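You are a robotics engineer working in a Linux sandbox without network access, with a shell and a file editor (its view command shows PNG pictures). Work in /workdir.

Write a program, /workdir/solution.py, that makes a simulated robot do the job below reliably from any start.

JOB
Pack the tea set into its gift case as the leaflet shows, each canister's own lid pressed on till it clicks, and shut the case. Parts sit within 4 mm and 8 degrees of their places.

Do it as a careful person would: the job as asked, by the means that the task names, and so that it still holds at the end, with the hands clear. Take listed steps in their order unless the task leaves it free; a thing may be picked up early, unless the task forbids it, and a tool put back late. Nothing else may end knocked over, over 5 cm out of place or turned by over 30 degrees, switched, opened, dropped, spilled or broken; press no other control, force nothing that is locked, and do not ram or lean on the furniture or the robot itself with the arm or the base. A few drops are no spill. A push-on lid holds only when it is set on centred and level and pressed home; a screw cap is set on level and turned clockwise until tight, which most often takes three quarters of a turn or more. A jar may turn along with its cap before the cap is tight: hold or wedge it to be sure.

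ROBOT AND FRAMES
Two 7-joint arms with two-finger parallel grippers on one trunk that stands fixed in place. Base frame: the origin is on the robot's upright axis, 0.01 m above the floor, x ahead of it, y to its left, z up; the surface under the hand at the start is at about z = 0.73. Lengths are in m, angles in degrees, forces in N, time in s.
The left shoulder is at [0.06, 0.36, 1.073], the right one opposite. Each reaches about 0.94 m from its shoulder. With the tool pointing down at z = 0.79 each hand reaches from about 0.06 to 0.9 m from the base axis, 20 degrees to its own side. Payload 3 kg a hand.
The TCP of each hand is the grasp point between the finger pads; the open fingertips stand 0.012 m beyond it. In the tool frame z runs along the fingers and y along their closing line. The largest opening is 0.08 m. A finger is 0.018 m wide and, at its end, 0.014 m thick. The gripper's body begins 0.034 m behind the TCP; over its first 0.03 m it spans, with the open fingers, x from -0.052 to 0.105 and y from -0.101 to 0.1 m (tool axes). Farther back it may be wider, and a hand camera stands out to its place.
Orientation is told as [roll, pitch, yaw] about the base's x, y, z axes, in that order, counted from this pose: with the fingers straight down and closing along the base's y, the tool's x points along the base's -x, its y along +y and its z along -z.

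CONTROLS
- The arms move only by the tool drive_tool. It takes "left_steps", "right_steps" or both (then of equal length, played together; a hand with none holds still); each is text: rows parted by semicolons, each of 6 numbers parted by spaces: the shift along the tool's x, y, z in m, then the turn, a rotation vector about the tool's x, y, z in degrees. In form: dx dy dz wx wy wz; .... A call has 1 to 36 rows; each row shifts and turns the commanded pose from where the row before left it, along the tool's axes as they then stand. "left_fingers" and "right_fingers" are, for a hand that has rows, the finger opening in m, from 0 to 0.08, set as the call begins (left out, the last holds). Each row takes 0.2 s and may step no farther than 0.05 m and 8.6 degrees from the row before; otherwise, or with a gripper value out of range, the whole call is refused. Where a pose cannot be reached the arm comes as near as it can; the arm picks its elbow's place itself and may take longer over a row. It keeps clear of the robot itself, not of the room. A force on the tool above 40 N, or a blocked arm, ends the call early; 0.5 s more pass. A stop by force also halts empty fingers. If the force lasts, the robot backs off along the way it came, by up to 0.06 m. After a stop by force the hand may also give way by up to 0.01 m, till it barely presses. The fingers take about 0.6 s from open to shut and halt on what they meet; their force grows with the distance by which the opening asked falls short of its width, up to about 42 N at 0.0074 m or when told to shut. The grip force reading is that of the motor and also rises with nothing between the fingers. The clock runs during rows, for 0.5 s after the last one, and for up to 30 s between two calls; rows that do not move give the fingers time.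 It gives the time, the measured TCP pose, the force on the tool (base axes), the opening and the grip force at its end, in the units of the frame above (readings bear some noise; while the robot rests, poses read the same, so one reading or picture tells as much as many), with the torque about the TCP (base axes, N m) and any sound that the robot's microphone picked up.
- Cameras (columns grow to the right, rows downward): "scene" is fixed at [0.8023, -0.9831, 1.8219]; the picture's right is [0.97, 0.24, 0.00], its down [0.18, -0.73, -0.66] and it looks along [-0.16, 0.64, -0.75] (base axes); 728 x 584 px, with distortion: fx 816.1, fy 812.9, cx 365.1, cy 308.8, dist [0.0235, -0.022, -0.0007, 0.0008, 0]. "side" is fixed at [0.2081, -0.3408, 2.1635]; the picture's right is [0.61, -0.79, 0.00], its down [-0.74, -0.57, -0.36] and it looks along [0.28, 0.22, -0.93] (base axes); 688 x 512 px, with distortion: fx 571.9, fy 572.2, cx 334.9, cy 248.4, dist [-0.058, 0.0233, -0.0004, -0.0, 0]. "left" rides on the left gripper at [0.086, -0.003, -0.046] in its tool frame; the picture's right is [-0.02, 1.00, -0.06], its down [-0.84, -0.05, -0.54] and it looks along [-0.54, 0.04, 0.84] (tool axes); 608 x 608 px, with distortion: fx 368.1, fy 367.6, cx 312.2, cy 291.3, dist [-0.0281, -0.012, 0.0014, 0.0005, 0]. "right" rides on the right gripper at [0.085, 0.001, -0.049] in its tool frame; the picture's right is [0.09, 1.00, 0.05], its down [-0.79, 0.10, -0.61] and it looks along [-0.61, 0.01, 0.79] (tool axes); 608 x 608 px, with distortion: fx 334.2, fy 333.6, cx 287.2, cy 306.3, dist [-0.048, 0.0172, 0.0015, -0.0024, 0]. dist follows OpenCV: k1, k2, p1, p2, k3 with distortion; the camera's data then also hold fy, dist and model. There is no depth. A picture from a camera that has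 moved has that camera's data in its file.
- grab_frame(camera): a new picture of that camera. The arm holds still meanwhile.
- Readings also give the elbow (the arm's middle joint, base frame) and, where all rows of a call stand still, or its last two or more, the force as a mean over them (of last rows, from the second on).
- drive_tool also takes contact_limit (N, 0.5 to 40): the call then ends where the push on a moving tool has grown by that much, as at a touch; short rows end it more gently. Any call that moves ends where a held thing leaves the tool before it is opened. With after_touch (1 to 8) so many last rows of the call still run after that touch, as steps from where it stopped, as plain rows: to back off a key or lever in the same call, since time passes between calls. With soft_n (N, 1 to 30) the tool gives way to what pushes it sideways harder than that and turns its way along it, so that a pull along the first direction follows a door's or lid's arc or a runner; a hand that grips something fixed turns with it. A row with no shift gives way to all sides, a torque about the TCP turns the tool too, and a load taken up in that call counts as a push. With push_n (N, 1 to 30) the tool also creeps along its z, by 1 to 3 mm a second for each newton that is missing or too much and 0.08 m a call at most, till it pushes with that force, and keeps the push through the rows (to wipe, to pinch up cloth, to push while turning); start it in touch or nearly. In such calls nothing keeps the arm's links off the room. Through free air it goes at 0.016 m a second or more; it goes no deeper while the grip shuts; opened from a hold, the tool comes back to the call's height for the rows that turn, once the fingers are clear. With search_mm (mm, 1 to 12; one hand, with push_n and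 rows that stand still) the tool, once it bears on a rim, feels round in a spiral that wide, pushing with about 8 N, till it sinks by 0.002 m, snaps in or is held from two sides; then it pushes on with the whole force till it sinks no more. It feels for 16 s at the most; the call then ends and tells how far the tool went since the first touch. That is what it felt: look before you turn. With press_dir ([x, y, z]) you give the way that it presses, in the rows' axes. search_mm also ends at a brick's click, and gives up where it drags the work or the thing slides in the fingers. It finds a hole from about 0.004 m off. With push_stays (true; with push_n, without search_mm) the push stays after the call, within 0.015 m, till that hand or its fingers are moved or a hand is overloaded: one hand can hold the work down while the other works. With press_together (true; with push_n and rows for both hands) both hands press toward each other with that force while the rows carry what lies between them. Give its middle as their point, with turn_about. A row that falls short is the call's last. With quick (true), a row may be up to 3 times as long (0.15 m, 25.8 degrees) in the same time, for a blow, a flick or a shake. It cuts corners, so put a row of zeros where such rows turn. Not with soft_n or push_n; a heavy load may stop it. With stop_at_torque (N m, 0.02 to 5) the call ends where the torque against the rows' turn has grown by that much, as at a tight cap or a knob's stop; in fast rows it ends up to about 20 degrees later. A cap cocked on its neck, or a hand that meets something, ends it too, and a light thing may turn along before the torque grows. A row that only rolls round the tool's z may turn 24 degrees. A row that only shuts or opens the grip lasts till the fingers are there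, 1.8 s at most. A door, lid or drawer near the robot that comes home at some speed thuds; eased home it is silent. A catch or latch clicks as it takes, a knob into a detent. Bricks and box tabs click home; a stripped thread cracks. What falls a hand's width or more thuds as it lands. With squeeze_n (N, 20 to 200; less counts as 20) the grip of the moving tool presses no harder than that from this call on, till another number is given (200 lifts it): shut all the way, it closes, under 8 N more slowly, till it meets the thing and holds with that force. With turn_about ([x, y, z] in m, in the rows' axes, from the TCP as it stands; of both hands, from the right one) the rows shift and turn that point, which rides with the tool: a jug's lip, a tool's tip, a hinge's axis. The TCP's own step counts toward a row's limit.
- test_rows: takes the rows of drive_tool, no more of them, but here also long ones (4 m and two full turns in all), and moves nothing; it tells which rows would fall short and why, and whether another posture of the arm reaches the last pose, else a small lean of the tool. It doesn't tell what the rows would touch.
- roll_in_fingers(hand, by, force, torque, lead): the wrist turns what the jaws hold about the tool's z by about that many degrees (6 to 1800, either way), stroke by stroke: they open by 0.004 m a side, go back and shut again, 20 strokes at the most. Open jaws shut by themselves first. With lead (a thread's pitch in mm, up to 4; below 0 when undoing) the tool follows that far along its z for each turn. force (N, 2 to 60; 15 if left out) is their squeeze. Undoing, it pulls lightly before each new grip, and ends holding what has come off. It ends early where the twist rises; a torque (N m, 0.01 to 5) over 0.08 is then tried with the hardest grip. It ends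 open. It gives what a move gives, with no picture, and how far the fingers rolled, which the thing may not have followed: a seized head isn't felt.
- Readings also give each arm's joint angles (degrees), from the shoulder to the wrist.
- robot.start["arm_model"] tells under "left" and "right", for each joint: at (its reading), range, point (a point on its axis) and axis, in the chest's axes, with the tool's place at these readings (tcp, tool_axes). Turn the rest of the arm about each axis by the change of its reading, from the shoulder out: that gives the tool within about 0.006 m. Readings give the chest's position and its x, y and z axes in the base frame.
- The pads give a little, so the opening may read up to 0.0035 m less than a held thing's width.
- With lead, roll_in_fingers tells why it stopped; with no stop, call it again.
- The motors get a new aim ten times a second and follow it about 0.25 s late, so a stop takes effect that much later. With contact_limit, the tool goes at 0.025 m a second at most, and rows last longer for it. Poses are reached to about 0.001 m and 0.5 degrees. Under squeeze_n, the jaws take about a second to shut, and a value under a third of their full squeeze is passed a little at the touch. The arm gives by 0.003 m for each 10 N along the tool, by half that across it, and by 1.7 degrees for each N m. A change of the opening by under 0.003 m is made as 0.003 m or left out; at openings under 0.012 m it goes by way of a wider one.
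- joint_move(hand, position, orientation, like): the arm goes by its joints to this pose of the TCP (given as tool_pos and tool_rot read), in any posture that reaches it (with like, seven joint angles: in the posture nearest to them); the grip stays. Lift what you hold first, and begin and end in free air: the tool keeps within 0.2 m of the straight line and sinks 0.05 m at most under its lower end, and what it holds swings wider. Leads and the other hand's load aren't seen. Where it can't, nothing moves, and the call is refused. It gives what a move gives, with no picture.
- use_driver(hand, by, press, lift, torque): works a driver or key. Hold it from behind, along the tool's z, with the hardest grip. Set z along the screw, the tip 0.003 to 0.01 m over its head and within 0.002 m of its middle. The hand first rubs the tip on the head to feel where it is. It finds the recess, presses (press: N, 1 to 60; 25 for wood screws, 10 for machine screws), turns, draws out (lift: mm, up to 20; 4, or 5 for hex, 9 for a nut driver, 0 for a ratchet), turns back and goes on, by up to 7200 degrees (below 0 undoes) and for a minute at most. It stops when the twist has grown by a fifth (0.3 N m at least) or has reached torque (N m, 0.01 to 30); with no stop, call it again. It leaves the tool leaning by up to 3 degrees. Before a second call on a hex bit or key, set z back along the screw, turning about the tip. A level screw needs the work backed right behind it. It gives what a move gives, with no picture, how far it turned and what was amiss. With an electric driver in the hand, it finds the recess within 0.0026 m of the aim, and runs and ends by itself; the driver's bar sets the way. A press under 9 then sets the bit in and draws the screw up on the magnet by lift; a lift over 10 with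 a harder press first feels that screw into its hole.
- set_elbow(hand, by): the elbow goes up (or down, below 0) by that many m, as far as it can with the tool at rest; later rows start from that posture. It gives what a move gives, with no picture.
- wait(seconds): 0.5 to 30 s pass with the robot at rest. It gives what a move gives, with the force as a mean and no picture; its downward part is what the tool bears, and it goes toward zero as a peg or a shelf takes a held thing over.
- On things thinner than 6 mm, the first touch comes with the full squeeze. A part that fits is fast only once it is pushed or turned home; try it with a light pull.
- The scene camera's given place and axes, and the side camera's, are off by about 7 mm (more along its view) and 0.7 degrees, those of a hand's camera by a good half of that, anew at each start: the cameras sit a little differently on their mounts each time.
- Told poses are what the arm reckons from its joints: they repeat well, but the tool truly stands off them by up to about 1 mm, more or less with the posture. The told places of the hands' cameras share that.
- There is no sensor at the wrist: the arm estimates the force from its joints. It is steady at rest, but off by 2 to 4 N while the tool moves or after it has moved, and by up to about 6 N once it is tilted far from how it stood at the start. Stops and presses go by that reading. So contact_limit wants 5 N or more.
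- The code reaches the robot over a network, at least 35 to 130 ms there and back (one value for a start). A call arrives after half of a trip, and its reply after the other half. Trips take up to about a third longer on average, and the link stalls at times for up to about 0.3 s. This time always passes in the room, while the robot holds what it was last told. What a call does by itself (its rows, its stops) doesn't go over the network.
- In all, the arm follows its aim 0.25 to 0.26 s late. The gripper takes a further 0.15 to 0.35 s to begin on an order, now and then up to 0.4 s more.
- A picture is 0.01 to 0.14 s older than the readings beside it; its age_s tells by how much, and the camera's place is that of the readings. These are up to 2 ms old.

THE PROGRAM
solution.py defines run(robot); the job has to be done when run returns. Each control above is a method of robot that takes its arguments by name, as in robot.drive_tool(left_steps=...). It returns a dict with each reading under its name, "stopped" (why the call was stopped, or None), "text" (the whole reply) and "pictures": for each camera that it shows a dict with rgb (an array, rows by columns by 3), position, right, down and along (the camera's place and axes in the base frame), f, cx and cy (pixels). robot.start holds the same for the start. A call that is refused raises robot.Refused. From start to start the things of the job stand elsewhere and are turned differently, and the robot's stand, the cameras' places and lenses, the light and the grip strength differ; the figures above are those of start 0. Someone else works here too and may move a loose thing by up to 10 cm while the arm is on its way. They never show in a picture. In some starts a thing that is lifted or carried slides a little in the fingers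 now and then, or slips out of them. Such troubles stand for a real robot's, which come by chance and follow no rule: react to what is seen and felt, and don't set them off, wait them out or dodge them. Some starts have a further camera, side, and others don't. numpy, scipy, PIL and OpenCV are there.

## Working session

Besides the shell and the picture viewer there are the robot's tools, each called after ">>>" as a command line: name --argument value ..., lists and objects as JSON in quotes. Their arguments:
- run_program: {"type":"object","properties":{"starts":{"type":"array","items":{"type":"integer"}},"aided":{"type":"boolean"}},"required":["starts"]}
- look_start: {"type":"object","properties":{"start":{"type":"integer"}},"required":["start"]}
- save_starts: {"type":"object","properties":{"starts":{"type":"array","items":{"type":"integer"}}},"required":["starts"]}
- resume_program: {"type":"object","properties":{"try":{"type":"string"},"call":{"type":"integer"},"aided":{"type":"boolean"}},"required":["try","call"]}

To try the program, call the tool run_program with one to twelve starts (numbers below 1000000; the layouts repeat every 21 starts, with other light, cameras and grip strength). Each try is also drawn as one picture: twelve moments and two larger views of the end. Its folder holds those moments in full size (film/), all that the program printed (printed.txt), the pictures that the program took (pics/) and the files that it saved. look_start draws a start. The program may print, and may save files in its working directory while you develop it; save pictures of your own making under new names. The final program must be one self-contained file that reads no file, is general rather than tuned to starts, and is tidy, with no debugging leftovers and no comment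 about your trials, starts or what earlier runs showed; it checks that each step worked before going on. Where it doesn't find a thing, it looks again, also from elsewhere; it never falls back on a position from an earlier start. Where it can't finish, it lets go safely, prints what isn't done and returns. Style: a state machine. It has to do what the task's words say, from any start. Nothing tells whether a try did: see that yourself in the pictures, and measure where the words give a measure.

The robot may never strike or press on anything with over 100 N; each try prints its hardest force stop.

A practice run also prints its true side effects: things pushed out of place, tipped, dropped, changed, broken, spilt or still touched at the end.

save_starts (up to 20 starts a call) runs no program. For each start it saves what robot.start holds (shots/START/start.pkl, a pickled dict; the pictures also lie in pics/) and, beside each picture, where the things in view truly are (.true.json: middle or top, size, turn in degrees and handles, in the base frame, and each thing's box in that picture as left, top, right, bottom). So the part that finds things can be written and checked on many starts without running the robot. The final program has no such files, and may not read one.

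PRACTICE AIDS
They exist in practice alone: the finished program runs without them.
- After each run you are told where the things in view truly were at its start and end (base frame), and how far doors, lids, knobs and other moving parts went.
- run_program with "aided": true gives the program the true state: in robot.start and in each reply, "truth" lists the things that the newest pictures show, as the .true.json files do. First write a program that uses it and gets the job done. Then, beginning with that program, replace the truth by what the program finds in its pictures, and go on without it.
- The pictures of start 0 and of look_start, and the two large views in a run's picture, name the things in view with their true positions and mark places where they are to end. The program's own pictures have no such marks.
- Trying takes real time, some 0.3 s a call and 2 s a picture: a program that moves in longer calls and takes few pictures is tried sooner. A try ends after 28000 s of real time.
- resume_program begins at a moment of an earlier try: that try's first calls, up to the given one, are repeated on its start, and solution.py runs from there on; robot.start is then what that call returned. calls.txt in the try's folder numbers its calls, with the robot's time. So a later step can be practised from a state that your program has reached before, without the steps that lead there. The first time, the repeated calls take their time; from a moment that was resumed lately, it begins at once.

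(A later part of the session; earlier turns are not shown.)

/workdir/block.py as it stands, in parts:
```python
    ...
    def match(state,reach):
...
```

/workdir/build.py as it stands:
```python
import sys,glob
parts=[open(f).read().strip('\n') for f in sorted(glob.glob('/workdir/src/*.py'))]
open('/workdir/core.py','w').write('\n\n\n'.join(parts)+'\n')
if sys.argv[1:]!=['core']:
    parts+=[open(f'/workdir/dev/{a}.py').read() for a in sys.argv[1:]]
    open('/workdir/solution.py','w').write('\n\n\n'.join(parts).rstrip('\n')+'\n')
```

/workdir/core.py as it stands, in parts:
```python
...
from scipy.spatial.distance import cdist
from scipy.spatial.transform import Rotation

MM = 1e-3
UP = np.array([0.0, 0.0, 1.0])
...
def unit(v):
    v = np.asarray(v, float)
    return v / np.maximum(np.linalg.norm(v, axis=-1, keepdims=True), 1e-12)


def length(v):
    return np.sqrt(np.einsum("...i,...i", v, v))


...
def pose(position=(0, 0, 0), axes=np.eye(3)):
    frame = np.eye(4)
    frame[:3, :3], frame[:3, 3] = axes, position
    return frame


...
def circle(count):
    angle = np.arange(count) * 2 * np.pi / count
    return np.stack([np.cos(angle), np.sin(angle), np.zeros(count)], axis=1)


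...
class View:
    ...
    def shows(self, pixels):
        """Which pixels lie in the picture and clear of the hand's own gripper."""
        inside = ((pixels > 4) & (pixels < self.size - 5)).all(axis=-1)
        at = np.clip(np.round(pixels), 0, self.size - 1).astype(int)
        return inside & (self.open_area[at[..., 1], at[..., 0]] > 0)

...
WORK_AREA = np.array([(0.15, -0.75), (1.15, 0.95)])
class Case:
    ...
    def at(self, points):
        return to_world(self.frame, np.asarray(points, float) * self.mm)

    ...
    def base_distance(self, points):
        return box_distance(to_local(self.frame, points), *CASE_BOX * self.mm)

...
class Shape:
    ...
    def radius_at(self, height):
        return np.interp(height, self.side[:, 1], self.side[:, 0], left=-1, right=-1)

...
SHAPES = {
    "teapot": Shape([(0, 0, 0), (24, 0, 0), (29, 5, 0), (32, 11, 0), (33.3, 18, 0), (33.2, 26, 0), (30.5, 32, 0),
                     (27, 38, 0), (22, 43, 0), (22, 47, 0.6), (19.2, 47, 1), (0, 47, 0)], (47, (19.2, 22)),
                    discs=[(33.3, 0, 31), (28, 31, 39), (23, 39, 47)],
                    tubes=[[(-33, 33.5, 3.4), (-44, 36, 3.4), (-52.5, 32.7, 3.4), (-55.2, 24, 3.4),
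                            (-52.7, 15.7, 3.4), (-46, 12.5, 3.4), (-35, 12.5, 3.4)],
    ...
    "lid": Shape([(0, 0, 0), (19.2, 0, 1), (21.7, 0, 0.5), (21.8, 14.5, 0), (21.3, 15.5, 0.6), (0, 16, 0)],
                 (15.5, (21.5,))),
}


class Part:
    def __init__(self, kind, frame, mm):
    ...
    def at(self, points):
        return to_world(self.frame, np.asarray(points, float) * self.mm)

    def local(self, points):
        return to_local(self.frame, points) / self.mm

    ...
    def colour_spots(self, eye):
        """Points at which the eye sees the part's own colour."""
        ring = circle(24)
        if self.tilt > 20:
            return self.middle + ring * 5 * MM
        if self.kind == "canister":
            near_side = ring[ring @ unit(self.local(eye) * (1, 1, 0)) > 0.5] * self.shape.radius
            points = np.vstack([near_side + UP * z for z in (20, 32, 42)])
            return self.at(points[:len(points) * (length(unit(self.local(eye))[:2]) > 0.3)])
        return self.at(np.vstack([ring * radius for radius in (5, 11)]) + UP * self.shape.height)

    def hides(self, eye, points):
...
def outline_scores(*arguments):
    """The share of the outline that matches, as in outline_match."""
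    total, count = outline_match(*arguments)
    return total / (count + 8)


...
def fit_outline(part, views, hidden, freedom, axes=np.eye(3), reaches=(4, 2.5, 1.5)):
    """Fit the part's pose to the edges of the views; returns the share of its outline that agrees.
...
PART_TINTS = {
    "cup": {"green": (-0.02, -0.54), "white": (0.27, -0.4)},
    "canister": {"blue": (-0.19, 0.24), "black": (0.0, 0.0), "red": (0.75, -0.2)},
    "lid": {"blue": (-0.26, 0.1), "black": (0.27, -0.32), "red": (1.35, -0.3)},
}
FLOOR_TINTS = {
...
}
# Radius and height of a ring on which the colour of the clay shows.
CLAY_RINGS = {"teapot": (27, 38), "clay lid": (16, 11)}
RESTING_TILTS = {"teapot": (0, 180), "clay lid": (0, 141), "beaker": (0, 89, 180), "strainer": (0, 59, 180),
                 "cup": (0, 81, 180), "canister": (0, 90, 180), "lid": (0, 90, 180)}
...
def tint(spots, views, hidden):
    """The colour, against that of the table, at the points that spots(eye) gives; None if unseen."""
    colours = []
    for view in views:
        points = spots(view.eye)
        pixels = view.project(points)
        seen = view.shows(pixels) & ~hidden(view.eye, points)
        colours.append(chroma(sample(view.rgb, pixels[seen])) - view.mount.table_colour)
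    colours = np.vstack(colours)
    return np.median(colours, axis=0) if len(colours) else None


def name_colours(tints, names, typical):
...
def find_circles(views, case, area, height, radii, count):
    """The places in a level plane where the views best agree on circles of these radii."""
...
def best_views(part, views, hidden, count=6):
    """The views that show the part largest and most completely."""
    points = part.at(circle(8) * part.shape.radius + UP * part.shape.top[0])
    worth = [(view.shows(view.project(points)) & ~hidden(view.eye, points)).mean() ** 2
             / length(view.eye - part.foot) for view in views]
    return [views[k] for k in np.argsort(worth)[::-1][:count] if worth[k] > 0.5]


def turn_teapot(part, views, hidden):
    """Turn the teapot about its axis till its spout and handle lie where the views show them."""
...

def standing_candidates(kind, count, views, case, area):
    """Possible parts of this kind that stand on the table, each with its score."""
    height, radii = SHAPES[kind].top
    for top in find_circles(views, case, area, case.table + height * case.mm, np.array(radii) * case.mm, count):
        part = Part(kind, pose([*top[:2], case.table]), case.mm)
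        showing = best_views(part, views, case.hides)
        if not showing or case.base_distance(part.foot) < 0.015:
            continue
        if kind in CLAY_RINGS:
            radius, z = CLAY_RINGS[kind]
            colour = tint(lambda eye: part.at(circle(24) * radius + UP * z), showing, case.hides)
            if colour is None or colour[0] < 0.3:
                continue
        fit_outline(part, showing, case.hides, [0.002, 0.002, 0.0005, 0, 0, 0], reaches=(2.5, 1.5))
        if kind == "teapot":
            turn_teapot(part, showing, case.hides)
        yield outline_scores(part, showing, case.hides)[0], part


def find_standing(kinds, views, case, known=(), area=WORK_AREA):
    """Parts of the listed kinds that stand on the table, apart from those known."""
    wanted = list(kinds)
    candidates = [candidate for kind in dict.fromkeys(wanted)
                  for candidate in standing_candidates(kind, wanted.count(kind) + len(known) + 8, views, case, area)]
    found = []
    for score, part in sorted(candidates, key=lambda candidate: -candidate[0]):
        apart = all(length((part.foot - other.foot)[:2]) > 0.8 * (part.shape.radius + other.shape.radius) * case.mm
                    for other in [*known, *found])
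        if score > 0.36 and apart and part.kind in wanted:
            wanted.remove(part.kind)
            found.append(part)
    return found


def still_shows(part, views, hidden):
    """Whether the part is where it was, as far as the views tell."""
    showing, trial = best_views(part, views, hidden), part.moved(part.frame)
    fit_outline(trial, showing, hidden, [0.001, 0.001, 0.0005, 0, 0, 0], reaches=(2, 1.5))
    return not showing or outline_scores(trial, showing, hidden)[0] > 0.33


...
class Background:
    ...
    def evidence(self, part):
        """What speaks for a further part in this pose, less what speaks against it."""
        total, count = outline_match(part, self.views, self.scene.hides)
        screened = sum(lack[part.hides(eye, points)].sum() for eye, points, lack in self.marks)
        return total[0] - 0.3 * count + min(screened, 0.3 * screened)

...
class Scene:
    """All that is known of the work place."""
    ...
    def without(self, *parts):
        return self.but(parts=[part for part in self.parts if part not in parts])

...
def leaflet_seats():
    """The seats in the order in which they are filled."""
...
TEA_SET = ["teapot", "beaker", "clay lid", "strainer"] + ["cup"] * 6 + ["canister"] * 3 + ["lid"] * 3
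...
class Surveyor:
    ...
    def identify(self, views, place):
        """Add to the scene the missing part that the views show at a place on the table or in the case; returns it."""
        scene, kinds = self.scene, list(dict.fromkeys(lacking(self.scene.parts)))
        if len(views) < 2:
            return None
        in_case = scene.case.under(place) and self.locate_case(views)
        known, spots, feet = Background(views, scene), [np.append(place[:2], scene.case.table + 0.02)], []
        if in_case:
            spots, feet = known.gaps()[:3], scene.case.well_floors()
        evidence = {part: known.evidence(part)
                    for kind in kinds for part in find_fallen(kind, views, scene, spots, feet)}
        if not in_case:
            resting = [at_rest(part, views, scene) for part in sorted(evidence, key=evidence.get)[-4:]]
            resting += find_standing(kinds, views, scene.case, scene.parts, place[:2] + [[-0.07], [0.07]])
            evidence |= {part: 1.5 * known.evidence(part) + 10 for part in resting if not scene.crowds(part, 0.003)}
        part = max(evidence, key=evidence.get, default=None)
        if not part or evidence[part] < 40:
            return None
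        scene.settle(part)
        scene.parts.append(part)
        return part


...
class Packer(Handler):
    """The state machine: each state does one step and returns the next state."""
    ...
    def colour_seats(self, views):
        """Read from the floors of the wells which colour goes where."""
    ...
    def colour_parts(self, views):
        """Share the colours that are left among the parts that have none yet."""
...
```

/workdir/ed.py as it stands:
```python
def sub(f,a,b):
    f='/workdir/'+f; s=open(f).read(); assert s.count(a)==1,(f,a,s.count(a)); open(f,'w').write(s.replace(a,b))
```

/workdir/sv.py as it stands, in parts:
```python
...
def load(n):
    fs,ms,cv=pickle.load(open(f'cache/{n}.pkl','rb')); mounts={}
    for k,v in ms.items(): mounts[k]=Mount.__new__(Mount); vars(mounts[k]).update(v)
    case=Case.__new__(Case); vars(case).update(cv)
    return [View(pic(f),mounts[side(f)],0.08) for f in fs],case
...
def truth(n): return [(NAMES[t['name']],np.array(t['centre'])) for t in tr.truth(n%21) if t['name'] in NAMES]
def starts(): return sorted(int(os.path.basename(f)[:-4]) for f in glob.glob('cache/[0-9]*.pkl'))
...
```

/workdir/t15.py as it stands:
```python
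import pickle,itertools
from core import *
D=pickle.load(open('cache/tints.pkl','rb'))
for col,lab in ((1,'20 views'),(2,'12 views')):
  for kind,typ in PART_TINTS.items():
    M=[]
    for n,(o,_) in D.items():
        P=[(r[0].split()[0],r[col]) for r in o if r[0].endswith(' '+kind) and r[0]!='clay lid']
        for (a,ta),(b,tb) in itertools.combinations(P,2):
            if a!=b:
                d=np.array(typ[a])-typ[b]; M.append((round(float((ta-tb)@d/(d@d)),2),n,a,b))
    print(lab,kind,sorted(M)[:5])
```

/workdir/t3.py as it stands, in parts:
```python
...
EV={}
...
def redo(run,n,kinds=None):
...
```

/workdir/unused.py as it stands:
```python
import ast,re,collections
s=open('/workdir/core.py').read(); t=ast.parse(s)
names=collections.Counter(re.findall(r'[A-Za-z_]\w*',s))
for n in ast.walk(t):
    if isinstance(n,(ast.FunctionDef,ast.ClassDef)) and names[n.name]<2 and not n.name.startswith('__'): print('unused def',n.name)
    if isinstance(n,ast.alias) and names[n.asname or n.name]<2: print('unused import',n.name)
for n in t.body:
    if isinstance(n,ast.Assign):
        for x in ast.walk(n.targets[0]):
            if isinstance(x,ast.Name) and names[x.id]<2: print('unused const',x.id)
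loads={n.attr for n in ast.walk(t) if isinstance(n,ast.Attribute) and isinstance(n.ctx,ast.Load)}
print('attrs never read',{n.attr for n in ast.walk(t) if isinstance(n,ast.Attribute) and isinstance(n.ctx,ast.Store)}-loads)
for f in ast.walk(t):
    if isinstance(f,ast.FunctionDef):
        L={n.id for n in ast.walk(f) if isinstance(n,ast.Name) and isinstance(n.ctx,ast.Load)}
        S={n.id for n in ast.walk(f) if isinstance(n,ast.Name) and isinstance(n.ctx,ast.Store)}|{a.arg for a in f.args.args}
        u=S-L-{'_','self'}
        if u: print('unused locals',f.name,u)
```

View /workdir/view/tints.png

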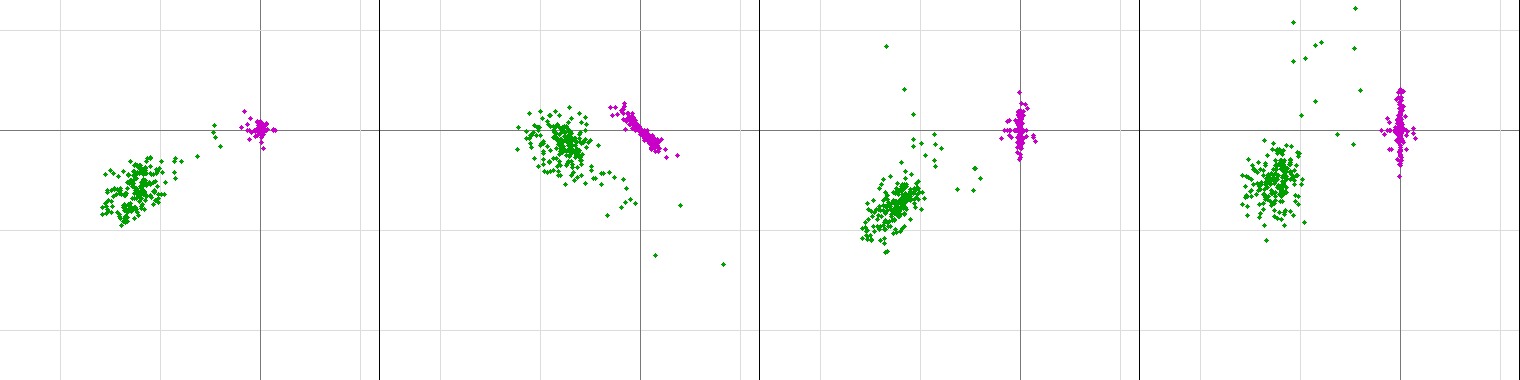

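```bash
cd /workdir && cat > t18.py <<'EOF'
import pickle,numpy as np,itertools
from scipy.stats import trim_mean
D=pickle.load(open('cache/raw.pkl','rb'))
def ch(c,o=6): return np.log((c[:,0:3:2]+o)/(c[:,1:2]+o))-c[:,3:]
U=lambda F:ch(np.vstack([F['in'],F['wall']]))
U2=lambda F:ch(np.vstack([F['in'][::2],F['wall']]))
feats={'in':lambda F:np.median(ch(F['in']),0),'wall':lambda F:np.median(ch(F['wall']),0),'avg':lambda F:(np.median(ch(F['in']),0)+np.median(ch(F['wall']),0))/2,
'umed':lambda F:np.median(U(F),0),'umean':lambda F:U(F).mean(0),'utrim':lambda F:trim_mean(U(F),.2),'u2med':lambda F:np.median(U2(F),0),'u2trim':lambda F:trim_mean(U2(F),.2)}
for kind,A,B in (('cup','white','green'),('lid','black','blue'),('lid','red','black'),('canister','black','blue'),('canister','red','black')):
  for name,f in feats.items():
    X={n:[(a.split()[0],f(F)) for a,F in o if a.endswith(kind)] for n,o in D.items()}
    ta,tb=[np.median([t for o in X.values() for a,t in o if a==c],0) for c in (A,B)]; d=ta-tb
    M=sorted((round(float((p-q)@d/(d@d)),2),n) for n,o in X.items() for a,p in o for b,q in o if a==A and b==B)
    print(kind,A,name,ta.round(2),tb.round(2),M[:4],np.std([m for m,_ in M]).round(2))
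EOF
python3 t18.py
```

```text
cup white in [ 0.27 -0.38] [-0.04 -0.52] [(0.21, 71), (0.27, 92), (0.29, 71), (0.31, 50)] 0.16
cup white wall [ 0.07 -0.09] [-0.12 -0.12] [(-0.92, 44), (-0.76, 44), (-0.66, 44), (-0.49, 65)] 0.3
cup white avg [ 0.17 -0.24] [-0.08 -0.33] [(0.42, 71), (0.44, 71), (0.46, 50), (0.46, 71)] 0.17
cup white umed [ 0.26 -0.36] [-0.05 -0.49] [(0.3, 71), (0.32, 71), (0.33, 71), (0.36, 70)] 0.16
cup white umean [ 0.2  -0.28] [-0.05 -0.39] [(0.42, 5), (0.43, 5), (0.44, 5), (0.44, 71)] 0.17
cup white utrim [ 0.23 -0.31] [-0.06 -0.43] [(0.4, 71), (0.43, 70), (0.43, 71), (0.44, 70)] 0.15
cup white u2med [ 0.22 -0.26] [-0.07 -0.32] [(0.33, 89), (0.4, 49), (0.42, 49), (0.43, 82)] 0.19
cup white u2trim [ 0.18 -0.24] [-0.08 -0.33] [(0.51, 71), (0.52, 71), (0.53, 70), (0.54, 70)] 0.15
lid black in [ 0.27 -0.31] [-0.15  0.16] [(0.75, 18), (0.8, 72), (0.84, 51), (0.84, 81)] 0.11
lid black wall [-0.03  0.02] [-0.24  0.27] [(0.51, 74), (0.55, 53), (0.56, 95), (0.57, 11)] 0.26
lid black avg [ 0.12 -0.15] [-0.19  0.21] [(0.77, 18), (0.79, 53), (0.79, 74), (0.83, 11)] 0.14
lid black umed [ 0.26 -0.29] [-0.18  0.19] [(0.8, 18), (0.85, 53), (0.86, 51), (0.86, 74)] 0.1
lid black umean [ 0.18 -0.22] [-0.16  0.16] [(0.7, 18), (0.82, 74), (0.83, 53), (0.83, 81)] 0.13
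lid black utrim [ 0.22 -0.25] [-0.17  0.18] [(0.74, 18), (0.82, 53), (0.82, 74), (0.85, 11)] 0.11
lid black u2med [ 0.23 -0.24] [-0.19  0.2 ] [(0.5, 53), (0.51, 11), (0.51, 74), (0.52, 83)] 0.19
lid black u2trim [ 0.14 -0.17] [-0.19  0.2 ] [(0.75, 53), (0.75, 74), (0.78, 11), (0.78, 18)] 0.14
lid red in [ 1.36 -0.41] [ 0.27 -0.31] [(0.63, 54), (0.69, 85), (0.76, 18), (0.79, 75)] 0.17
lid red wall [ 0.88 -0.02] [-0.03  0.02] [(0.62, 9), (0.62, 51), (0.63, 72), (0.68, 57)] 0.2
lid red avg [ 1.14 -0.22] [ 0.12 -0.15] [(0.69, 54), (0.74, 9), (0.75, 85), (0.76, 77)] 0.17
lid red umed [ 1.23 -0.34] [ 0.26 -0.29] [(0.61, 54), (0.63, 85), (0.71, 75), (0.72, 77)] 0.21
lid red umean [ 1.16 -0.31] [ 0.18 -0.22] [(0.69, 54), (0.74, 85), (0.77, 9), (0.79, 51)] 0.17
lid red utrim [ 1.21 -0.34] [ 0.22 -0.25] [(0.64, 54), (0.69, 85), (0.75, 9), (0.75, 72)] 0.18
lid red u2med [ 1.08 -0.29] [ 0.23 -0.24] [(0.65, 54), (0.65, 57), (0.66, 72), (0.71, 85)] 0.23
lid red u2trim [ 1.09 -0.24] [ 0.14 -0.17] [(0.69, 54), (0.71, 72), (0.72, 9), (0.73, 85)] 0.19
canister black in [ 0.26 -0.33] [ 0.25 -0.31] [(-4.07, 12), (-2.84, 75), (-2.82, 82), (-2.6, 47)] 1.68
canister black wall [-0. -0.] [-0.19  0.22] [(0.59, 65), (0.59, 86), (0.62, 44), (0.63, 60)] 0.29
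canister black avg [ 0.13 -0.18] [ 0.04 -0.05] [(0.67, 44), (0.68, 65), (0.68, 70), (0.7, 61)] 0.31
canister black umed [ 0.24 -0.32] [ 0.23 -0.3 ] [(-5.73, 75), (-4.6, 68), (-3.78, 19), (-3.31, 82)] 2.28
canister black umean [ 0.17 -0.24] [ 0.1  -0.15] [(0.49, 19), (0.5, 87), (0.53, 70), (0.55, 5)] 0.36
canister black utrim [ 0.21 -0.27] [ 0.16 -0.22] [(-0.2, 87), (0.05, 9), (0.06, 5), (0.06, 19)] 0.62
canister black u2med [ 0.2  -0.25] [ 0.1  -0.14] [(-1.79, 87), (-1.39, 3), (-1.15, 9), (-1.07, 93)] 1.2
canister black u2trim [ 0.15 -0.2 ] [ 0.06 -0.09] [(0.25, 87), (0.37, 77), (0.43, 91), (0.46, 3)] 0.41
canister red in [ 0.25 -0.34] [ 0.26 -0.33] [(-7.15, 51), (-4.95, 72), (-4.77, 11), (-4.52, 43)] 4.83
canister red wall [ 0.76 -0.04] [-0. -0.] [(0.68, 50), (0.68, 52), (0.69, 92), (0.7, 8)] 0.18
canister red avg [ 0.51 -0.19] [ 0.13 -0.18] [(0.67, 52), (0.68, 93), (0.74, 50), (0.75, 58)] 0.19
canister red umed [ 0.28 -0.31] [ 0.24 -0.32] [(-0.42, 93), (-0.39, 86), (-0.26, 9), (-0.24, 51)] 1.03
canister red umean [ 0.44 -0.23] [ 0.17 -0.24] [(0.54, 93), (0.61, 11), (0.65, 1), (0.66, 85)] 0.22
canister red utrim [ 0.35 -0.27] [ 0.21 -0.27] [(0.36, 85), (0.39, 11), (0.41, 93), (0.47, 43)] 0.39
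canister red u2med [ 0.41 -0.23] [ 0.2  -0.25] [(0.11, 43), (0.11, 85), (0.13, 64), (0.19, 44)] 0.57
canister red u2trim [ 0.47 -0.2 ] [ 0.15 -0.2 ] [(0.6, 85), (0.63, 1), (0.63, 52), (0.63, 54)] 0.24
```

```bash
cd /workdir && cat > e1.py <<'EOF'
from ed import sub
sub('src/00_head.py','from scipy.spatial.transform import Rotation\n','from scipy.spatial.transform import Rotation\nfrom scipy.stats import trim_mean\n')
sub('src/30_parts.py','''                 (15.5, (21.5,))),
}
''','''                 (15.5, (21.5,))),
}
# Radius and height of a ring on which the colour of the clay shows.
CLAY_RINGS = {"teapot": (27, 38), "clay lid": (16, 11)}
''')
sub('src/30_parts.py','''        ring = circle(24)
        if self.tilt > 20:
            return self.middle + ring * 5 * MM
        if self.kind == "canister":
            near_side = ring[ring @ unit(self.local(eye) * (1, 1, 0)) > 0.5] * self.shape.radius
            points = np.vstack([near_side + UP * z for z in (20, 32, 42)])
            return self.at(points[:len(points) * (length(unit(self.local(eye))[:2]) > 0.3)])
        return self.at(np.vstack([ring * radius for radius in (5, 11)]) + UP * self.shape.height)
''','''        ring, shape, toward = circle(24), self.shape, unit(self.local(eye)) * (1, 1, 0)
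        if self.tilt > 20:
            return self.middle + ring * 5 * MM
        if self.kind in CLAY_RINGS:
            radius, z = CLAY_RINGS[self.kind]
            return self.at(ring * radius + UP * z)
        near_side = ring[(ring @ unit(toward) > 0.5) & (length(toward) > 0.3)]
        wall = [near_side * shape.radius_at(z) + UP * z for z in np.array([0.35, 0.55, 0.72]) * shape.height]
        top = [ring[::2] * radius + UP * shape.height for radius in (5, 11) if self.kind != "canister"]
        return self.at(np.vstack(wall + top))
''')
f='src/40_search.py'
sub(f,'''    "cup": {"green": (-0.02, -0.54), "white": (0.27, -0.4)},
    "canister": {"blue": (-0.19, 0.24), "black": (0.0, 0.0), "red": (0.75, -0.2)},
    "lid": {"blue": (-0.26, 0.1), "black": (0.27, -0.32), "red": (1.35, -0.3)},
''','''    "cup": {"green": (-0.08, -0.33), "white": (0.18, -0.24)},
    "canister": {"blue": (-0.19, 0.23), "black": (0.0, 0.0), "red": (0.76, -0.05)},
    "lid": {"blue": (-0.19, 0.2), "black": (0.14, -0.17), "red": (1.1, -0.24)},
''')
sub(f,'''# Radius and height of a ring on which the colour of the clay shows.
CLAY_RINGS = {"teapot": (27, 38), "clay lid": (16, 11)}
''','')
sub(f,'''    return np.median(colours, axis=0) if len(colours) else None

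''','''    return trim_mean(colours, 0.2) if len(colours) else None


def credit(part, views, hidden):
    """A factor on the worth of a match.  Clay has to look like clay, which also tells its lid from the others."""
    colour = tint(part.colour_spots, views, hidden) if part.kind in CLAY_RINGS else None
    return 1.0 if colour is None else 1.4 * (colour[0] > 0.35)

''')
a=open(f).read(); i=a.index('def standing_candidates'); j=a.index('def still_shows')
open(f,'w').write(a[:i]+'''def standing_candidates(kind, count, views, case, area):
    """Possible parts of this kind that stand on the table, each with the worth of its match."""
    height, radii = SHAPES[kind].top
    for top in find_circles(views, case, area, case.table + height * case.mm, np.array(radii) * case.mm, count):
        part = Part(kind, pose([*top[:2], case.table]), case.mm)
        showing = best_views(part, views, case.hides)
        factor = showing and case.base_distance(part.foot) > 0.015 and credit(part, showing, case.hides)
        if factor:
            fit_outline(part, showing, case.hides, [0.002, 0.002, 0.0005, 0, 0, 0], reaches=(2.5, 1.5))
            if kind == "teapot":
                turn_teapot(part, showing, case.hides)
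            score = outline_scores(part, showing, case.hides)[0]
            if score > 0.36:
                yield part, factor * score


def overlap(part, other):
    return length((part.foot - other.foot)[:2]) < 0.8 * (part.shape.radius + other.shape.radius) * part.mm


def find_standing(kinds, views, case, known=(), area=WORK_AREA):
    """Parts of the listed kinds that stand on the table, apart from those known: the set that matches best in all."""
    worth = {part: value for kind in dict.fromkeys(kinds)
             for part, value in standing_candidates(kind, kinds.count(kind) + len(known) + 8, views, case, area)
             if not any(overlap(part, other) for other in known)}
    things = {}  # for each thing seen, under its best match: the best match of each kind
    for part in sorted(worth, key=worth.get, reverse=True):
        best = next((other for other in things if overlap(part, other)), part)
        things.setdefault(best, {}).setdefault(part.kind, part)
    matches = [[thing.get(kind) for kind in kinds] for thing in things.values()]
    table = np.reshape([worth.get(part, 0) for row in matches for part in row], (-1, len(kinds)))
    return [matches[i][j] for i, j in zip(*linear_sum_assignment(table, maximize=True)) if matches[i][j]]


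'''+a[j:])
sub('src/80_worker.py','''        part = max(evidence, key=evidence.get, default=None)
        if not part or evidence[part] < 40:
            return None
''','''        worth = {part: value * credit(part, views, scene.hides) for part, value in evidence.items() if value > 40}
        if not any(worth.values()):
            return None
        part = max(worth, key=worth.get)
''')
EOF
python3 e1.py && python3 build.py core && grep -n "find_standing" src/* | cut -c1-170
cat > t19.py <<'EOF'
"""Whole first survey (kinds + colours) on all cached starts, with margins."""
import sv, pickle, sys
from core import *
import core
T=pickle.load(open('cache/truth.pkl','rb'))
def kind(a): return a if a=='clay lid' else a.split()[-1]
def job(n):
    views,case=sv.load(n); cand=[]; old=core.standing_candidates
    def rec(*a):
        for c in old(*a): cand.append(c); yield c
    core.standing_candidates=rec
    p=Packer.__new__(Packer); p.seats=leaflet_seats(); p.scene=Scene([],case,None,find_standing(TEA_SET,views,case))
    core.standing_candidates=old
    p.colour_seats(views); p.colour_parts(views); bad=[]; M=[]; tints=[]
    if [s.colour for s in p.seats[4:13]]!=['white']*3+['green']*3+['red','black','blue']: bad.append('SEATS')
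    for a,c in T[n%21]:
        q=[q for q in p.scene.parts if length((q.foot-c)[:2])<.012]
        if not q: bad.append('missing '+a); continue
        if str(q[0])!=a: bad.append(f'WRONG {a} as {q[0]}')
        own=max(w for r,w in cand if r is q[0]); oth=max([(w,r.kind) for r,w in cand if r.kind!=q[0].kind and overlap(r,q[0])],default=(0,''))
        M.append((round(float(own-oth[0]),2),n,a,oth[1])); tints.append((a,tint(q[0].colour_spots,views,p.scene.without(q[0]).hides),tint(q[0].colour_spots,views[:12],p.scene.without(q[0]).hides)))
    bad+=[f'GHOST {q}' for q in p.scene.parts if all(length((q.foot-c)[:2])>=.012 for a,c in T[n%21])]
    for s,c in zip(p.seats[4:13],['white']*3+['green']*3+['red','black','blue']):
        t=tint(lambda eye: case.at(s.spot + 8 * circle(12)),[view for view in views if unit(view.eye - case.at(s.spot))[2] > 0.85], case.behind_lid)
        tints.append(('floor '+c,t,t))
    return n,bad,M,tints
if __name__=='__main__':
    from multiprocessing import Pool
    cv2.setNumThreads(1)
    R=Pool(2).map(job,[int(a) for a in sys.argv[1:]] or sv.starts(),1)
    print([(n,b) for n,b,_,_ in R if b]); print(sorted(m for r in R for m in r[2])[:14])
    pickle.dump({r[0]:(r[3],[]) for r in R},open('cache/tints.pkl','wb'))
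EOF
export OMP_NUM_THREADS=1 OPENBLAS_NUM_THREADS=1; time python3 t19.py; python3 t15.py
```

```text
src/40_search.py:133:def find_standing(kinds, views, case, known=(), area=WORK_AREA):
src/80_worker.py:150:            scene.parts = find_standing(TEA_SET, views, case)
src/80_worker.py:168:            standing = [part.middle for part in find_standing(lacking(scene.parts), views, case, scene.parts)]
src/80_worker.py:192:            resting += find_standing(kinds, views, scene.case, scene.parts, place[:2] + [[-0.07], [0.07]])
[(1, ['missing green cup']), (11, ['missing teapot']), (53, ['missing teapot']), (64, ['missing green cup']), (95, ['missing teapot'])]
[(0.01, 85, 'green cup', 'canister'), (0.06, 79, 'green cup', 'canister'), (0.13, 13, 'green cup', 'strainer'), (0.14, 2, 'green cup', 'lid'), (0.14, 64, 'green cup', 'lid'), (0.14, 93, 'green cup', 'canister'), (0.16, 20, 'green cup', 'lid'), (0.16, 83, 'green cup', 'canister'), (0.17, 54, 'red lid', 'clay lid'), (0.17, 72, 'green cup', 'canister'), (0.17, 87, 'black lid', 'clay lid'), (0.18, 54, 'white cup', 'strainer'), (0.18, 95, 'clay lid', 'lid'), (0.19, 15, 'clay lid', 'lid')]
20 views cup [(0.5, 71, 'white', 'green'), (0.51, 71, 'white', 'green'), (0.52, 70, 'white', 'green'), (0.52, 71, 'white', 'green'), (0.53, 70, 'white', 'green')]
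20 views canister [(0.6, 65, 'black', 'blue'), (0.62, 86, 'black', 'blue'), (0.66, 2, 'black', 'blue'), (0.66, 44, 'black', 'blue'), (0.66, 60, 'black', 'blue')]
20 views lid [(0.68, 54, 'red', 'black'), (0.7, 72, 'red', 'black'), (0.71, 9, 'red', 'black'), (0.72, 85, 'red', 'black'), (0.73, 51, 'red', 'black')]
12 views cup [(0.48, 71, 'white', 'green'), (0.49, 70, 'white', 'green'), (0.49, 70, 'white', 'green'), (0.51, 70, 'white', 'green'), (0.51, 71, 'white', 'green')]
12 views canister [(0.6, 13, 'black', 'blue'), (0.65, 68, 'red', 'black'), (0.68, 52, 'red', 'blue'), (0.68, 58, 'black', 'blue'), (0.68, 92, 'red', 'black')]
12 views lid [(0.59, 18, 'black', 'blue'), (0.63, 18, 'red', 'black'), (0.63, 18, 'red', 'blue'), (0.65, 85, 'red', 'black'), (0.66, 81, 'black', 'blue')]
real	6m55.743s
user	12m19.999s
sys	1m18.659s
```

```bash
cd /workdir; cat t3.py; cat snap.py; grep -l "" runs/0[12]*/out.txt | xargs grep -H -i -E "identif|found" | grep -E "teapot|clay" | cut -c1-200 | head -40
```

```text
from snap import *
import time,sys,re,core
np.set_printoptions(precision=1)
def tru(v,p):
    T=[t for t in v.truth if 'case' not in t['name']]; t=min(T,key=lambda t:length(t['centre']-p.middle)); return t['name'],(t['centre']-p.middle)*1e3,t['tilt']
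EV={}
_e=Background.evidence
def ev(s,p): EV[p]=_e(s,p); return EV[p]
Background.evidence=ev
def redo(run,n,kinds=None):
    l=[l for l in open(f'runs/{run}/out.txt') if l.startswith(f'{n} FALLEN')][0]
    place=np.array(re.findall(r"\[([-\d. ]+)\]",l)[0].split(),float)/1e3
    log,S=data(run); ns=[m for m in S if m<=n and S[m]['fr']=='look_at'][-4:]
    V=[snap(run,m)[0] for m in ns]; W=Surveyor.__new__(Surveyor); W.scene=snap(run,ns[-1])[1]; EV.clear(); t=time.time()
    W.scene.parts=[p for p in W.scene.parts if p.packed or length((p.middle-place)[:2])>.02]
    if kinds: core.lacking=lambda _:kinds
    r=W.identify(V,place); core.lacking=lacking
    P=sorted(EV,key=EV.get,reverse=True); rest=[p for p in P if min(abs(np.array(RESTING_TILTS[p.kind])-p.tilt))<1e-3]; free=[p for p in P if p not in rest]
    print(run,n,*([r,round(r.tilt),*tru(V[-1],r)] if r else [None]),'| free',[(round(p.tilt),round(EV[p])) for p in free[:1]],'rest',list({round(p.tilt):round(EV[p]) for p in rest[::-1]}.items()),'%.0fs'%(time.time()-t),flush=True)
if __name__=='__main__':
    for a in sys.argv[1:]:
        run,ns=a.split(':')
        for n in ns.split(','): redo(run.replace('_','_start'),int(n))
from ld import *
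import functools
@functools.lru_cache(4)
def data(d): return load(d),pickle.load(open(f'/workdir/runs/{d}/snap.pkl','rb'))
class Lazy:
    def __init__(s,r): s._r=r
    def __getattr__(s,k):
        if isinstance(s._r,dict): s._r=room_from(s._r)
        return getattr(s._r,k)
def snap(d,n):
    log,S=data(d); s=S[n]; m=Mount.__new__(Mount); m.told,m.correction,m.table_colour=s['told'],s['corr'],s['tc']
    v=View(pic(log[n][2]['pictures'][s['hand']]),m,s['opening']); v.truth=log[n][2].get('truth'); v.opening=s['opening']
    case=Case([0,0,0],0); case.state=s['case']; case.lid_angle=s['lid']
    def P(t):
        p=Part(t[0],t[2],case.mm); p.colour=t[1]; p.packed=t[3]; return p
    ld=s['load'] and P(s['load'])
    return v,Scene([],case,Lazy(s.get('room')),[P(t) for t in s['parts']]),ld and ld.moved(v.tool@ld.frame)
def sheet(ims,w,name='p'):
    ims=list(ims)
    while len(ims)%w: ims.append(ims[0]*0)
    for f in glob.glob('/workdir/view/*'): os.remove(f)
    cv2.imwrite(f'/workdir/view/{name}.png',np.vstack([np.hstack(ims[i:i+w]) for i in range(0,len(ims),w)]))
def room_from(r):
    room=Room.__new__(Room); vars(room).update(r)
    filled=room.heights[...,None]>Room.LEVELS+0.001
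    room.field=(ndimage.distance_transform_edt(~filled,(Room.STEP,Room.STEP,Room.LEVELS[1]))-.8*Room.STEP).astype(np.float32)
    return room
def full(d,n):
    "scene with hands, as at the look of call n"
    import sc
    log,S=data(d); v,s,p=snap(d,n)
    link=Link(sc.FakeRobot(log[0][2])); s.hands=[Hand(link,h) for h in('left','right')]
    link.readings=[r for _,_,r in log[:n] if isinstance(r,dict) and 'time' in r][-1]
    s.room=room_from(S[n]['room']) if 'room' in S[n] else sc.scene_of(int(d.split('start')[1])).room
    for h in s.hands:
        h.aim=h.tool
        if h.name==S[n]['hand']:
            s.hand=h; h.load=p and p.moved(S[n]['load'][2])
    s.seats=leaflet_seats()
    for st in s.seats: st.part=next((q for q in s.parts if q.packed and q.kind==st.kind and length(q.foot-st.ideal(s.case).foot)<.01),None)
    s.view=v
    return s
def near(s,x,y): return min(s.parts,key=lambda p:length(p.foot[:2]-(x,y)))
def st(a): return a and '%s yaw %.0f lean %.0f cost %.1f'%(a.hand.name,heading(a.poses[0][:,1])-90,np.degrees(np.arcsin(a.poses[0][2,0])),a.cost)
def sviews(s):
    V,M,log=views(s.dir)
    for h in s.hands: vars(M[h.name]).update(vars(h.mount))
    V=list(V.values())
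    for v in V: v.adjust(v.mount.correction)
    return V
```

```bash
cd /workdir && grep -H "FALLEN" runs/02[0-7]*/out.txt | sed 's/runs.//; s/.out.txt//' | cut -c1-150 | grep -E "teapot|clay|lid" | head -50; grep -c FALLEN runs/02[0-7]*/out.txt | awk -F: '{s+=$2} END{print s}'
```

```text
022_start50:162 FALLEN ['teapot'] 4 [438.  310.  749.5] teapot [428.8 301.7 758.4] tilt 0.0 ev 104.71 small clay teapot [-0.8  0.3  1.6] 0
022_start53:567 FALLEN ['lid'] 4 [614.   90.  764.6] lid [615.4  89.8 757.7] tilt 0.0 ev 125.57 black canister lid [ 0.6  0.2 -0.7] 0
024_start56:700 FALLEN ['lid'] 4 [ 734.  -182.   755.9] lid [ 737.9 -182.1  748.7] tilt 0.0 ev 66.92 black canister lid [-16.9 145.1  56.3] 0
024_start57:113 FALLEN ['teapot'] 4 [302. 230. 760.] teapot [305.3 212.2 768.7] tilt 0.0 ev 174.15 small clay teapot [-0.3 -1.2  0.3] 0
024_start58:184 FALLEN ['teapot'] 4 [478.  242.  757.8] None
024_start58:193 FALLEN ['teapot'] 4 [598.8  18.9 770.1] teapot [500.8  28.8 793. ] tilt 1.36 ev 163.14 small clay teapot [-1.8 -0.8 -0. ] 0
025_start60:105 FALLEN ['lid'] 4 [866.   34.  756.6] None
025_start60:117 FALLEN ['lid'] 4 [455.8 -55.4 748.6] lid [456.1 -54.8 749.3] tilt 180.0 ev 118.02
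025_start60:576 FALLEN ['lid'] 4 [375.  240.  764.7] lid [372.9 229.6 763.9] tilt 90.0 ev 59.55 black canister lid [-0.9 -0.6 -0.9] 90
025_start60:606 FALLEN ['lid'] 4 [360.  240.  762.1] lid [360.7 239.4 750.7] tilt 0.0 ev 118.96 black canister lid [-0.7 -0.4 -0.7] 0
025_start61:130 FALLEN ['teapot'] 3 [906.   42.  748.3] None
025_start61:141 FALLEN ['teapot'] 3 [910.  -10.  748.3] None
025_start61:152 FALLEN ['teapot'] 4 [650.  274.  748.3] teapot [671.2 242.1 766.4] tilt 124.65 ev 54.0 small clay teapot [-1.2 -0.1  0.6] 122
025_start61:179 FALLEN ['teapot'] 4 [735.  480.  768.3] teapot [693.1 447.5 758.1] tilt 0.0 ev 108.43 small clay teapot [-0.1 -0.5 -0.1] 0
025_start61:272 FALLEN ['teapot'] 3 [870.   90.  748.4] None
025_start61:284 FALLEN ['teapot'] 4 [814.  362.  748.4] teapot [817.6 395.1 766.4] tilt 123.69 ev 71.49 small clay teapot [-0.6 -0.1  0.6] 122
025_start64:534 FALLEN ['lid'] 4 [298.   22.  750.3] lid [300.2  22.  743.7] tilt 180.0 ev 162.55 red canister lid [-0.2 -0.  -0.7] 180
025_start64:558 FALLEN ['lid'] 4 [375.  -75.  758.5] lid [376.4 -84.8 758.1] tilt 90.0 ev 100.6 red canister lid [-0.4 -0.2 -1.1] 90
025_start64:586 FALLEN ['lid'] 4 [ 345.  -105.   748.8] lid [ 347.4 -103.6  743.7] tilt 0.0 ev 159.68 red canister lid [-0.4 -0.4 -0.7] 0
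025_start65:238 FALLEN ['teapot'] 4 [ 758.  -406.   747.8] teapot [ 768.8 -430.5  768.6] tilt 92.36 ev 91.9 small clay teapot [0.2 0.5 0.4] 90
026_start58:575 FALLEN ['lid'] 4 [ 818.  -354.   757.7] lid [ 815.3 -357.9  764. ] tilt 90.0 ev 109.65 red canister lid [-0.3 -1.1  0. ] 90
026_start58:599 FALLEN ['lid'] 4 [ 510.  -195.   765.3] lid [ 530.2 -212.8  750.5] tilt 180.0 ev 170.27 red canister lid [-0.2 -0.2 -0.5] 180
026_start58:622 FALLEN ['lid'] 4 [ 465.  -225.   764.5] lid [ 463.9 -213.8  764. ] tilt 90.0 ev 61.07 red canister lid [ 0.1 -0.2  0. ] 90
026_start58:644 FALLEN ['lid'] 4 [ 495.  -210.   761.9] lid [ 496.3 -210.   750.5] tilt 180.0 ev 181.28 red canister lid [-0.3 -0.  -0.5] 180
026_start58:667 FALLEN ['lid'] 4 [ 465.  -225.   764.5] lid [ 466.2 -219.2  764. ] tilt 90.0 ev 60.31 red canister lid [-0.2 -0.8  0. ] 90
026_start58:689 FALLEN ['lid'] 4 [ 495.  -210.   761.4] lid [ 496.9 -209.1  750.5] tilt 180.0 ev 186.1 red canister lid [ 0.1 -0.9 -0.5] 180
026_start58:712 FALLEN ['lid'] 4 [ 465.  -225.   764.5] lid [ 470.2 -231.2  764. ] tilt 90.0 ev 62.24 red canister lid [-0.2 -0.8 -1. ] 90
026_start58:734 FALLEN ['lid'] 4 [ 495.  -210.   761.6] lid [ 495.5 -209.5  750.5] tilt 180.0 ev 183.32 red canister lid [ 0.5 -0.5 -0.5] 180
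026_start58:756 FALLEN ['lid'] 4 [ 510.  -195.   764.7] lid [ 511.9 -188.4  764. ] tilt 90.0 ev 54.01 red canister lid [ 0.1 -0.6  0. ] 90
026_start58:778 FALLEN ['lid'] 4 [ 510.  -180.   761.3] lid [ 509.9 -180.4  750.5] tilt 180.0 ev 187.11 red canister lid [ 0.1 -0.6 -0.5] 180
026_start58:806 FALLEN ['lid'] 4 [ 510.  -180.   764.3] lid [ 510.9 -185.3  764. ] tilt 90.0 ev 54.73 red canister lid [ 1.1 -0.7  0. ] 90
026_start58:834 FALLEN ['lid'] 4 [ 495.  -210.   756.3] lid [ 494.3 -208.9  750.5] tilt 180.0 ev 186.74
026_start58:857 FALLEN ['lid'] 4 [ 465.  -225.   764.5] lid [ 469.8 -230.4  764. ] tilt 90.0 ev 60.06 red canister lid [-0.8 -0.6 -1. ] 90
026_start58:879 FALLEN ['lid'] 4 [ 495.  -210.   761.6] lid [ 496.3 -209.3  750.5] tilt 180.0 ev 185.1 red canister lid [-0.3 -0.7 -0.5] 180
026_start58:901 FALLEN ['lid'] 4 [ 510.  -195.   764.7] lid [ 515.4 -195.3  764. ] tilt 90.0 ev 50.51 red canister lid [-0.4 -0.7  0. ] 90
026_start58:923 FALLEN ['lid'] 4 [ 510.  -180.   755.5] lid [ 510.6 -179.7  750.5] tilt 180.0 ev 185.57
026_start58:949 FALLEN ['lid'] 4 [ 480.  -225.   764.5] lid [ 483.5 -224.7  764. ] tilt 90.0 ev 66.33 red canister lid [ 0.5 -0.3  0. ] 90
026_start58:972 FALLEN ['lid'] 4 [ 450. -240.  757.] lid [ 449.9 -240.6  750.5] tilt 0.0 ev 141.3 red canister lid [ 0.1 -0.4 -0.5] 0
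93
```

```bash
cd /workdir && cat > t20.py <<'EOF'
import sys
from t3 import *
_c=core.credit
def cr(p,v,h):
    r=_c(p,v,h)
    if p in EV and p.kind in CLAY_RINGS: TS.append(round(float(tint(p.colour_spots,v,h)[0]),2))
    return r
core.credit=cr
L=[('024_start58',193,None),('025_start61',152,None),('025_start61',284,None),('025_start65',238,None),('022_start50',162,['teapot','clay lid','lid']),
('022_start53',567,['lid','clay lid']),('024_start56',700,['lid','clay lid']),('024_start56',700,['clay lid']),('025_start64',534,['lid','clay lid']),('025_start64',558,['lid','clay lid']),('025_start64',586,['lid','clay lid'])]
for a in L[int(sys.argv[1])::2]:
    TS=[]; redo(*a); print('    tints',TS and (min(TS),max(TS)),{k:round(max([e for p,e in EV.items() if p.kind==k],default=0)) for k in a[2] or []})
EOF
export OMP_NUM_THREADS=1 OPENBLAS_NUM_THREADS=1; python3 t20.py 0 > f1.txt 2>&1 & python3 t20.py 1 > f2.txt 2>&1; wait; cat f1.txt f2.txt
```

```text
024_start58 193 teapot 1 small clay teapot [-1.8 -0.8 -0. ] 0 | free [(1, 163)] rest [] 34s
    tints (0.63, 0.75) {}
025_start61 284 teapot 124 small clay teapot [-0.6 -0.1  0.6] 122 | free [(124, 82)] rest [(180, -104)] 24s
    tints (0.84, 0.84) {}
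022_start50 162 teapot 0 small clay teapot [-0.7  0.4  1.6] 0 | free [(2, 162)] rest [(0, 151)] 47s
    tints (0.44, 0.72) {'teapot': 162, 'clay lid': 64, 'lid': 81}
024_start56 700 lid 0 blue tea canister [-45.9  80.1  30.3] 0 | free [(3, 86)] rest [(141, 35), (0, 76)] 17s
    tints (0.08, 0.1) {'lid': 86, 'clay lid': 41}
025_start64 534 lid 180 red canister lid [-0.2 -0.  -0.7] 180 | free [(179, 177)] rest [(0, 132), (180, 172)] 15s
    tints (0.88, 0.9) {'lid': 177, 'clay lid': 75}
025_start64 586 lid 0 red canister lid [-0.4 -0.4 -0.7] 0 | free [(2, 161)] rest [(0, 161)] 14s
    tints (1.14, 1.16) {'lid': 161, 'clay lid': 77}
025_start61 152 teapot 125 small clay teapot [-1.2 -0.1  0.6] 122 | free [(125, 63)] rest [(180, -80)] 25s
    tints (0.85, 0.86) {}
025_start65 238 teapot 92 small clay teapot [0.2 0.5 0.4] 90 | free [(92, 113)] rest [(180, -127)] 26s
    tints (0.58, 0.59) {}
022_start53 567 lid 0 black canister lid [ 0.5  0.3 -0.7] 0 | free [(1, 124)] rest [(0, 126)] 15s
    tints (0.22, 0.22) {'lid': 126, 'clay lid': 57}
024_start56 700 None | free [(164, 41)] rest [(141, 35)] 9s
    tints (0.08, 0.1) {'clay lid': 41}
025_start64 558 lid 90 red canister lid [-0.4 -0.2 -1.1] 90 | free [(90, 108)] rest [(90, 105)] 21s
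    tints [] {'lid': 108, 'clay lid': -1}
```

```bash
cd /workdir && python3 build.py && python3 unused.py; awk 'length>120' solution.py | wc -l; cp solution.py bak/final_v3.py; md5sum solution.py; cat chk.py; cat endpics.py; tail -2 ends.txt
```

```text
attrs never read set()
0
4a8a4ac9db29abc50f69beec49c75fb6  solution.py
from core import *
import sys
for l in open('ends.txt'):
    h,r=l.split(':'); s,yaw,ty=map(int,h.split())
    if sys.argv[1:] and str(s) not in sys.argv[1:]: continue
    P=np.array([p.split() for p in r.split(',')],float); Q=(P[1:]-P[0])@turn('z',yaw)
    near=lambda q,ks:min(ks,key=lambda k:length(WELLS[k,:2]-q[:2]))
    white=[k for k in range(2,8) if WELLS[k,1]>-40]; green=[k for k in range(2,8) if k not in white]; red,black,blue=sorted((8,9,10),key=lambda k:-WELLS[k,1])
    w=[0,0,1,1]+[near(q,white) for q in Q[4:7]]+[near(q,green) for q in Q[7:10]]+[red,black,blue,red,black]
    W=WELLS[w,:2]; k=(W*Q[:,:2]).sum()/(W*W).sum(); e=length(Q[:,:2]-k*W)
    kinds=['teapot','clay lid','beaker','strainer']+['cup']*6+['canister']*3+['lid']*2
    z=np.array([0,41,0,36]+[0]*9+[47.5]*2)+[SHAPES[x].height/2 for x in kinds]-WELL_DEPTH-CASE_BOX[:,2].mean()
    print(s,'scale %.3f'%k,'wells',len(set(w)),'max xy off %.1f mm'%e.max(),'max z off %.1f mm'%np.abs(Q[:,2]-k*z).max(),'lids z',(Q[:,2]-k*z)[-2:].round(1),'teapot turn',ty-yaw)
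    f=lambda x:((P[1:]-P[0]-(x[1],x[2],0))@turn('z',yaw+x[0]))[:,:2]-k*W
    x=least_squares(lambda x:f(x).ravel(),np.zeros(3),bounds=(-.5,.5)).x; e=length(f(x)); print('    case pose fitted within its rounding: max %.1f mm (%s)'%(e.max(),kinds[e.argmax()]))
import glob,cv2,numpy as np,sys,os,json
from core import turn,to_world,pose
E={l.split()[0]:l for l in open('ends.txt')}; out=[]
for d in sorted(glob.glob(f'runs/{sys.argv[1]}*')):
    s=d.split('start')[1]; h,r=E[s].split(':'); c=np.array(r.split(',')[0].split(),float)/1e3; yaw=int(h.split()[1]); C=[]
    for f in sorted(glob.glob(d+'/pics/*.json'),key=lambda f:int(os.path.basename(f).split('_')[0]))[-12:]:
        j=json.load(open(f)); v=c+(0,0,.03)-j['position']; z=v@j['along']; u=np.array([j['cx']+j['f']*(v@j['right'])/z,j['cy']+j['f']*(v@j['down'])/z])
        C.append((np.linalg.norm(u-(304,230)),f,u,j['f']/z))
    _,f,u,k=min(C); im=cv2.imread(f[:-4]+'png'); n=int(k*.46)
    im=cv2.resize(cv2.getRectSubPix(im,(n,n),tuple(u)),(420,420),interpolation=cv2.INTER_CUBIC); im=(255*(im/255)**.7).astype(np.uint8); cv2.putText(im,s,(3,20),0,.7,(255,255,255),2); out.append(im)
while len(out)%3: out.append(out[0]*0)
for f in glob.glob('view/*'): os.remove(f)
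cv2.imwrite(f'view/ends_{sys.argv[1]}.png',np.vstack([np.hstack(out[i:i+3]) for i in range(0,len(out),3)]))
96 -171 -170: 588 91 751,673 42 768,673 42 796,562 23 771,562 24 793,622 109 764,557 97 764,689 119 764,612 171 764,546 161 764,678 181 764,495 6 773,485 73 773,473 141 773,495 6 799,485 73 799
97 -166 -165: 615 -153 751,708 -196 769,708 -196 799,595 -226 772,595 -226 795,649 -132 766,718 -114 766,582 -147 766,566 -84 766,633 -68 766,701 -51 766,526 -248 774,508 -179 774,491 -110 774,526 -248 801,508 -179 801
```

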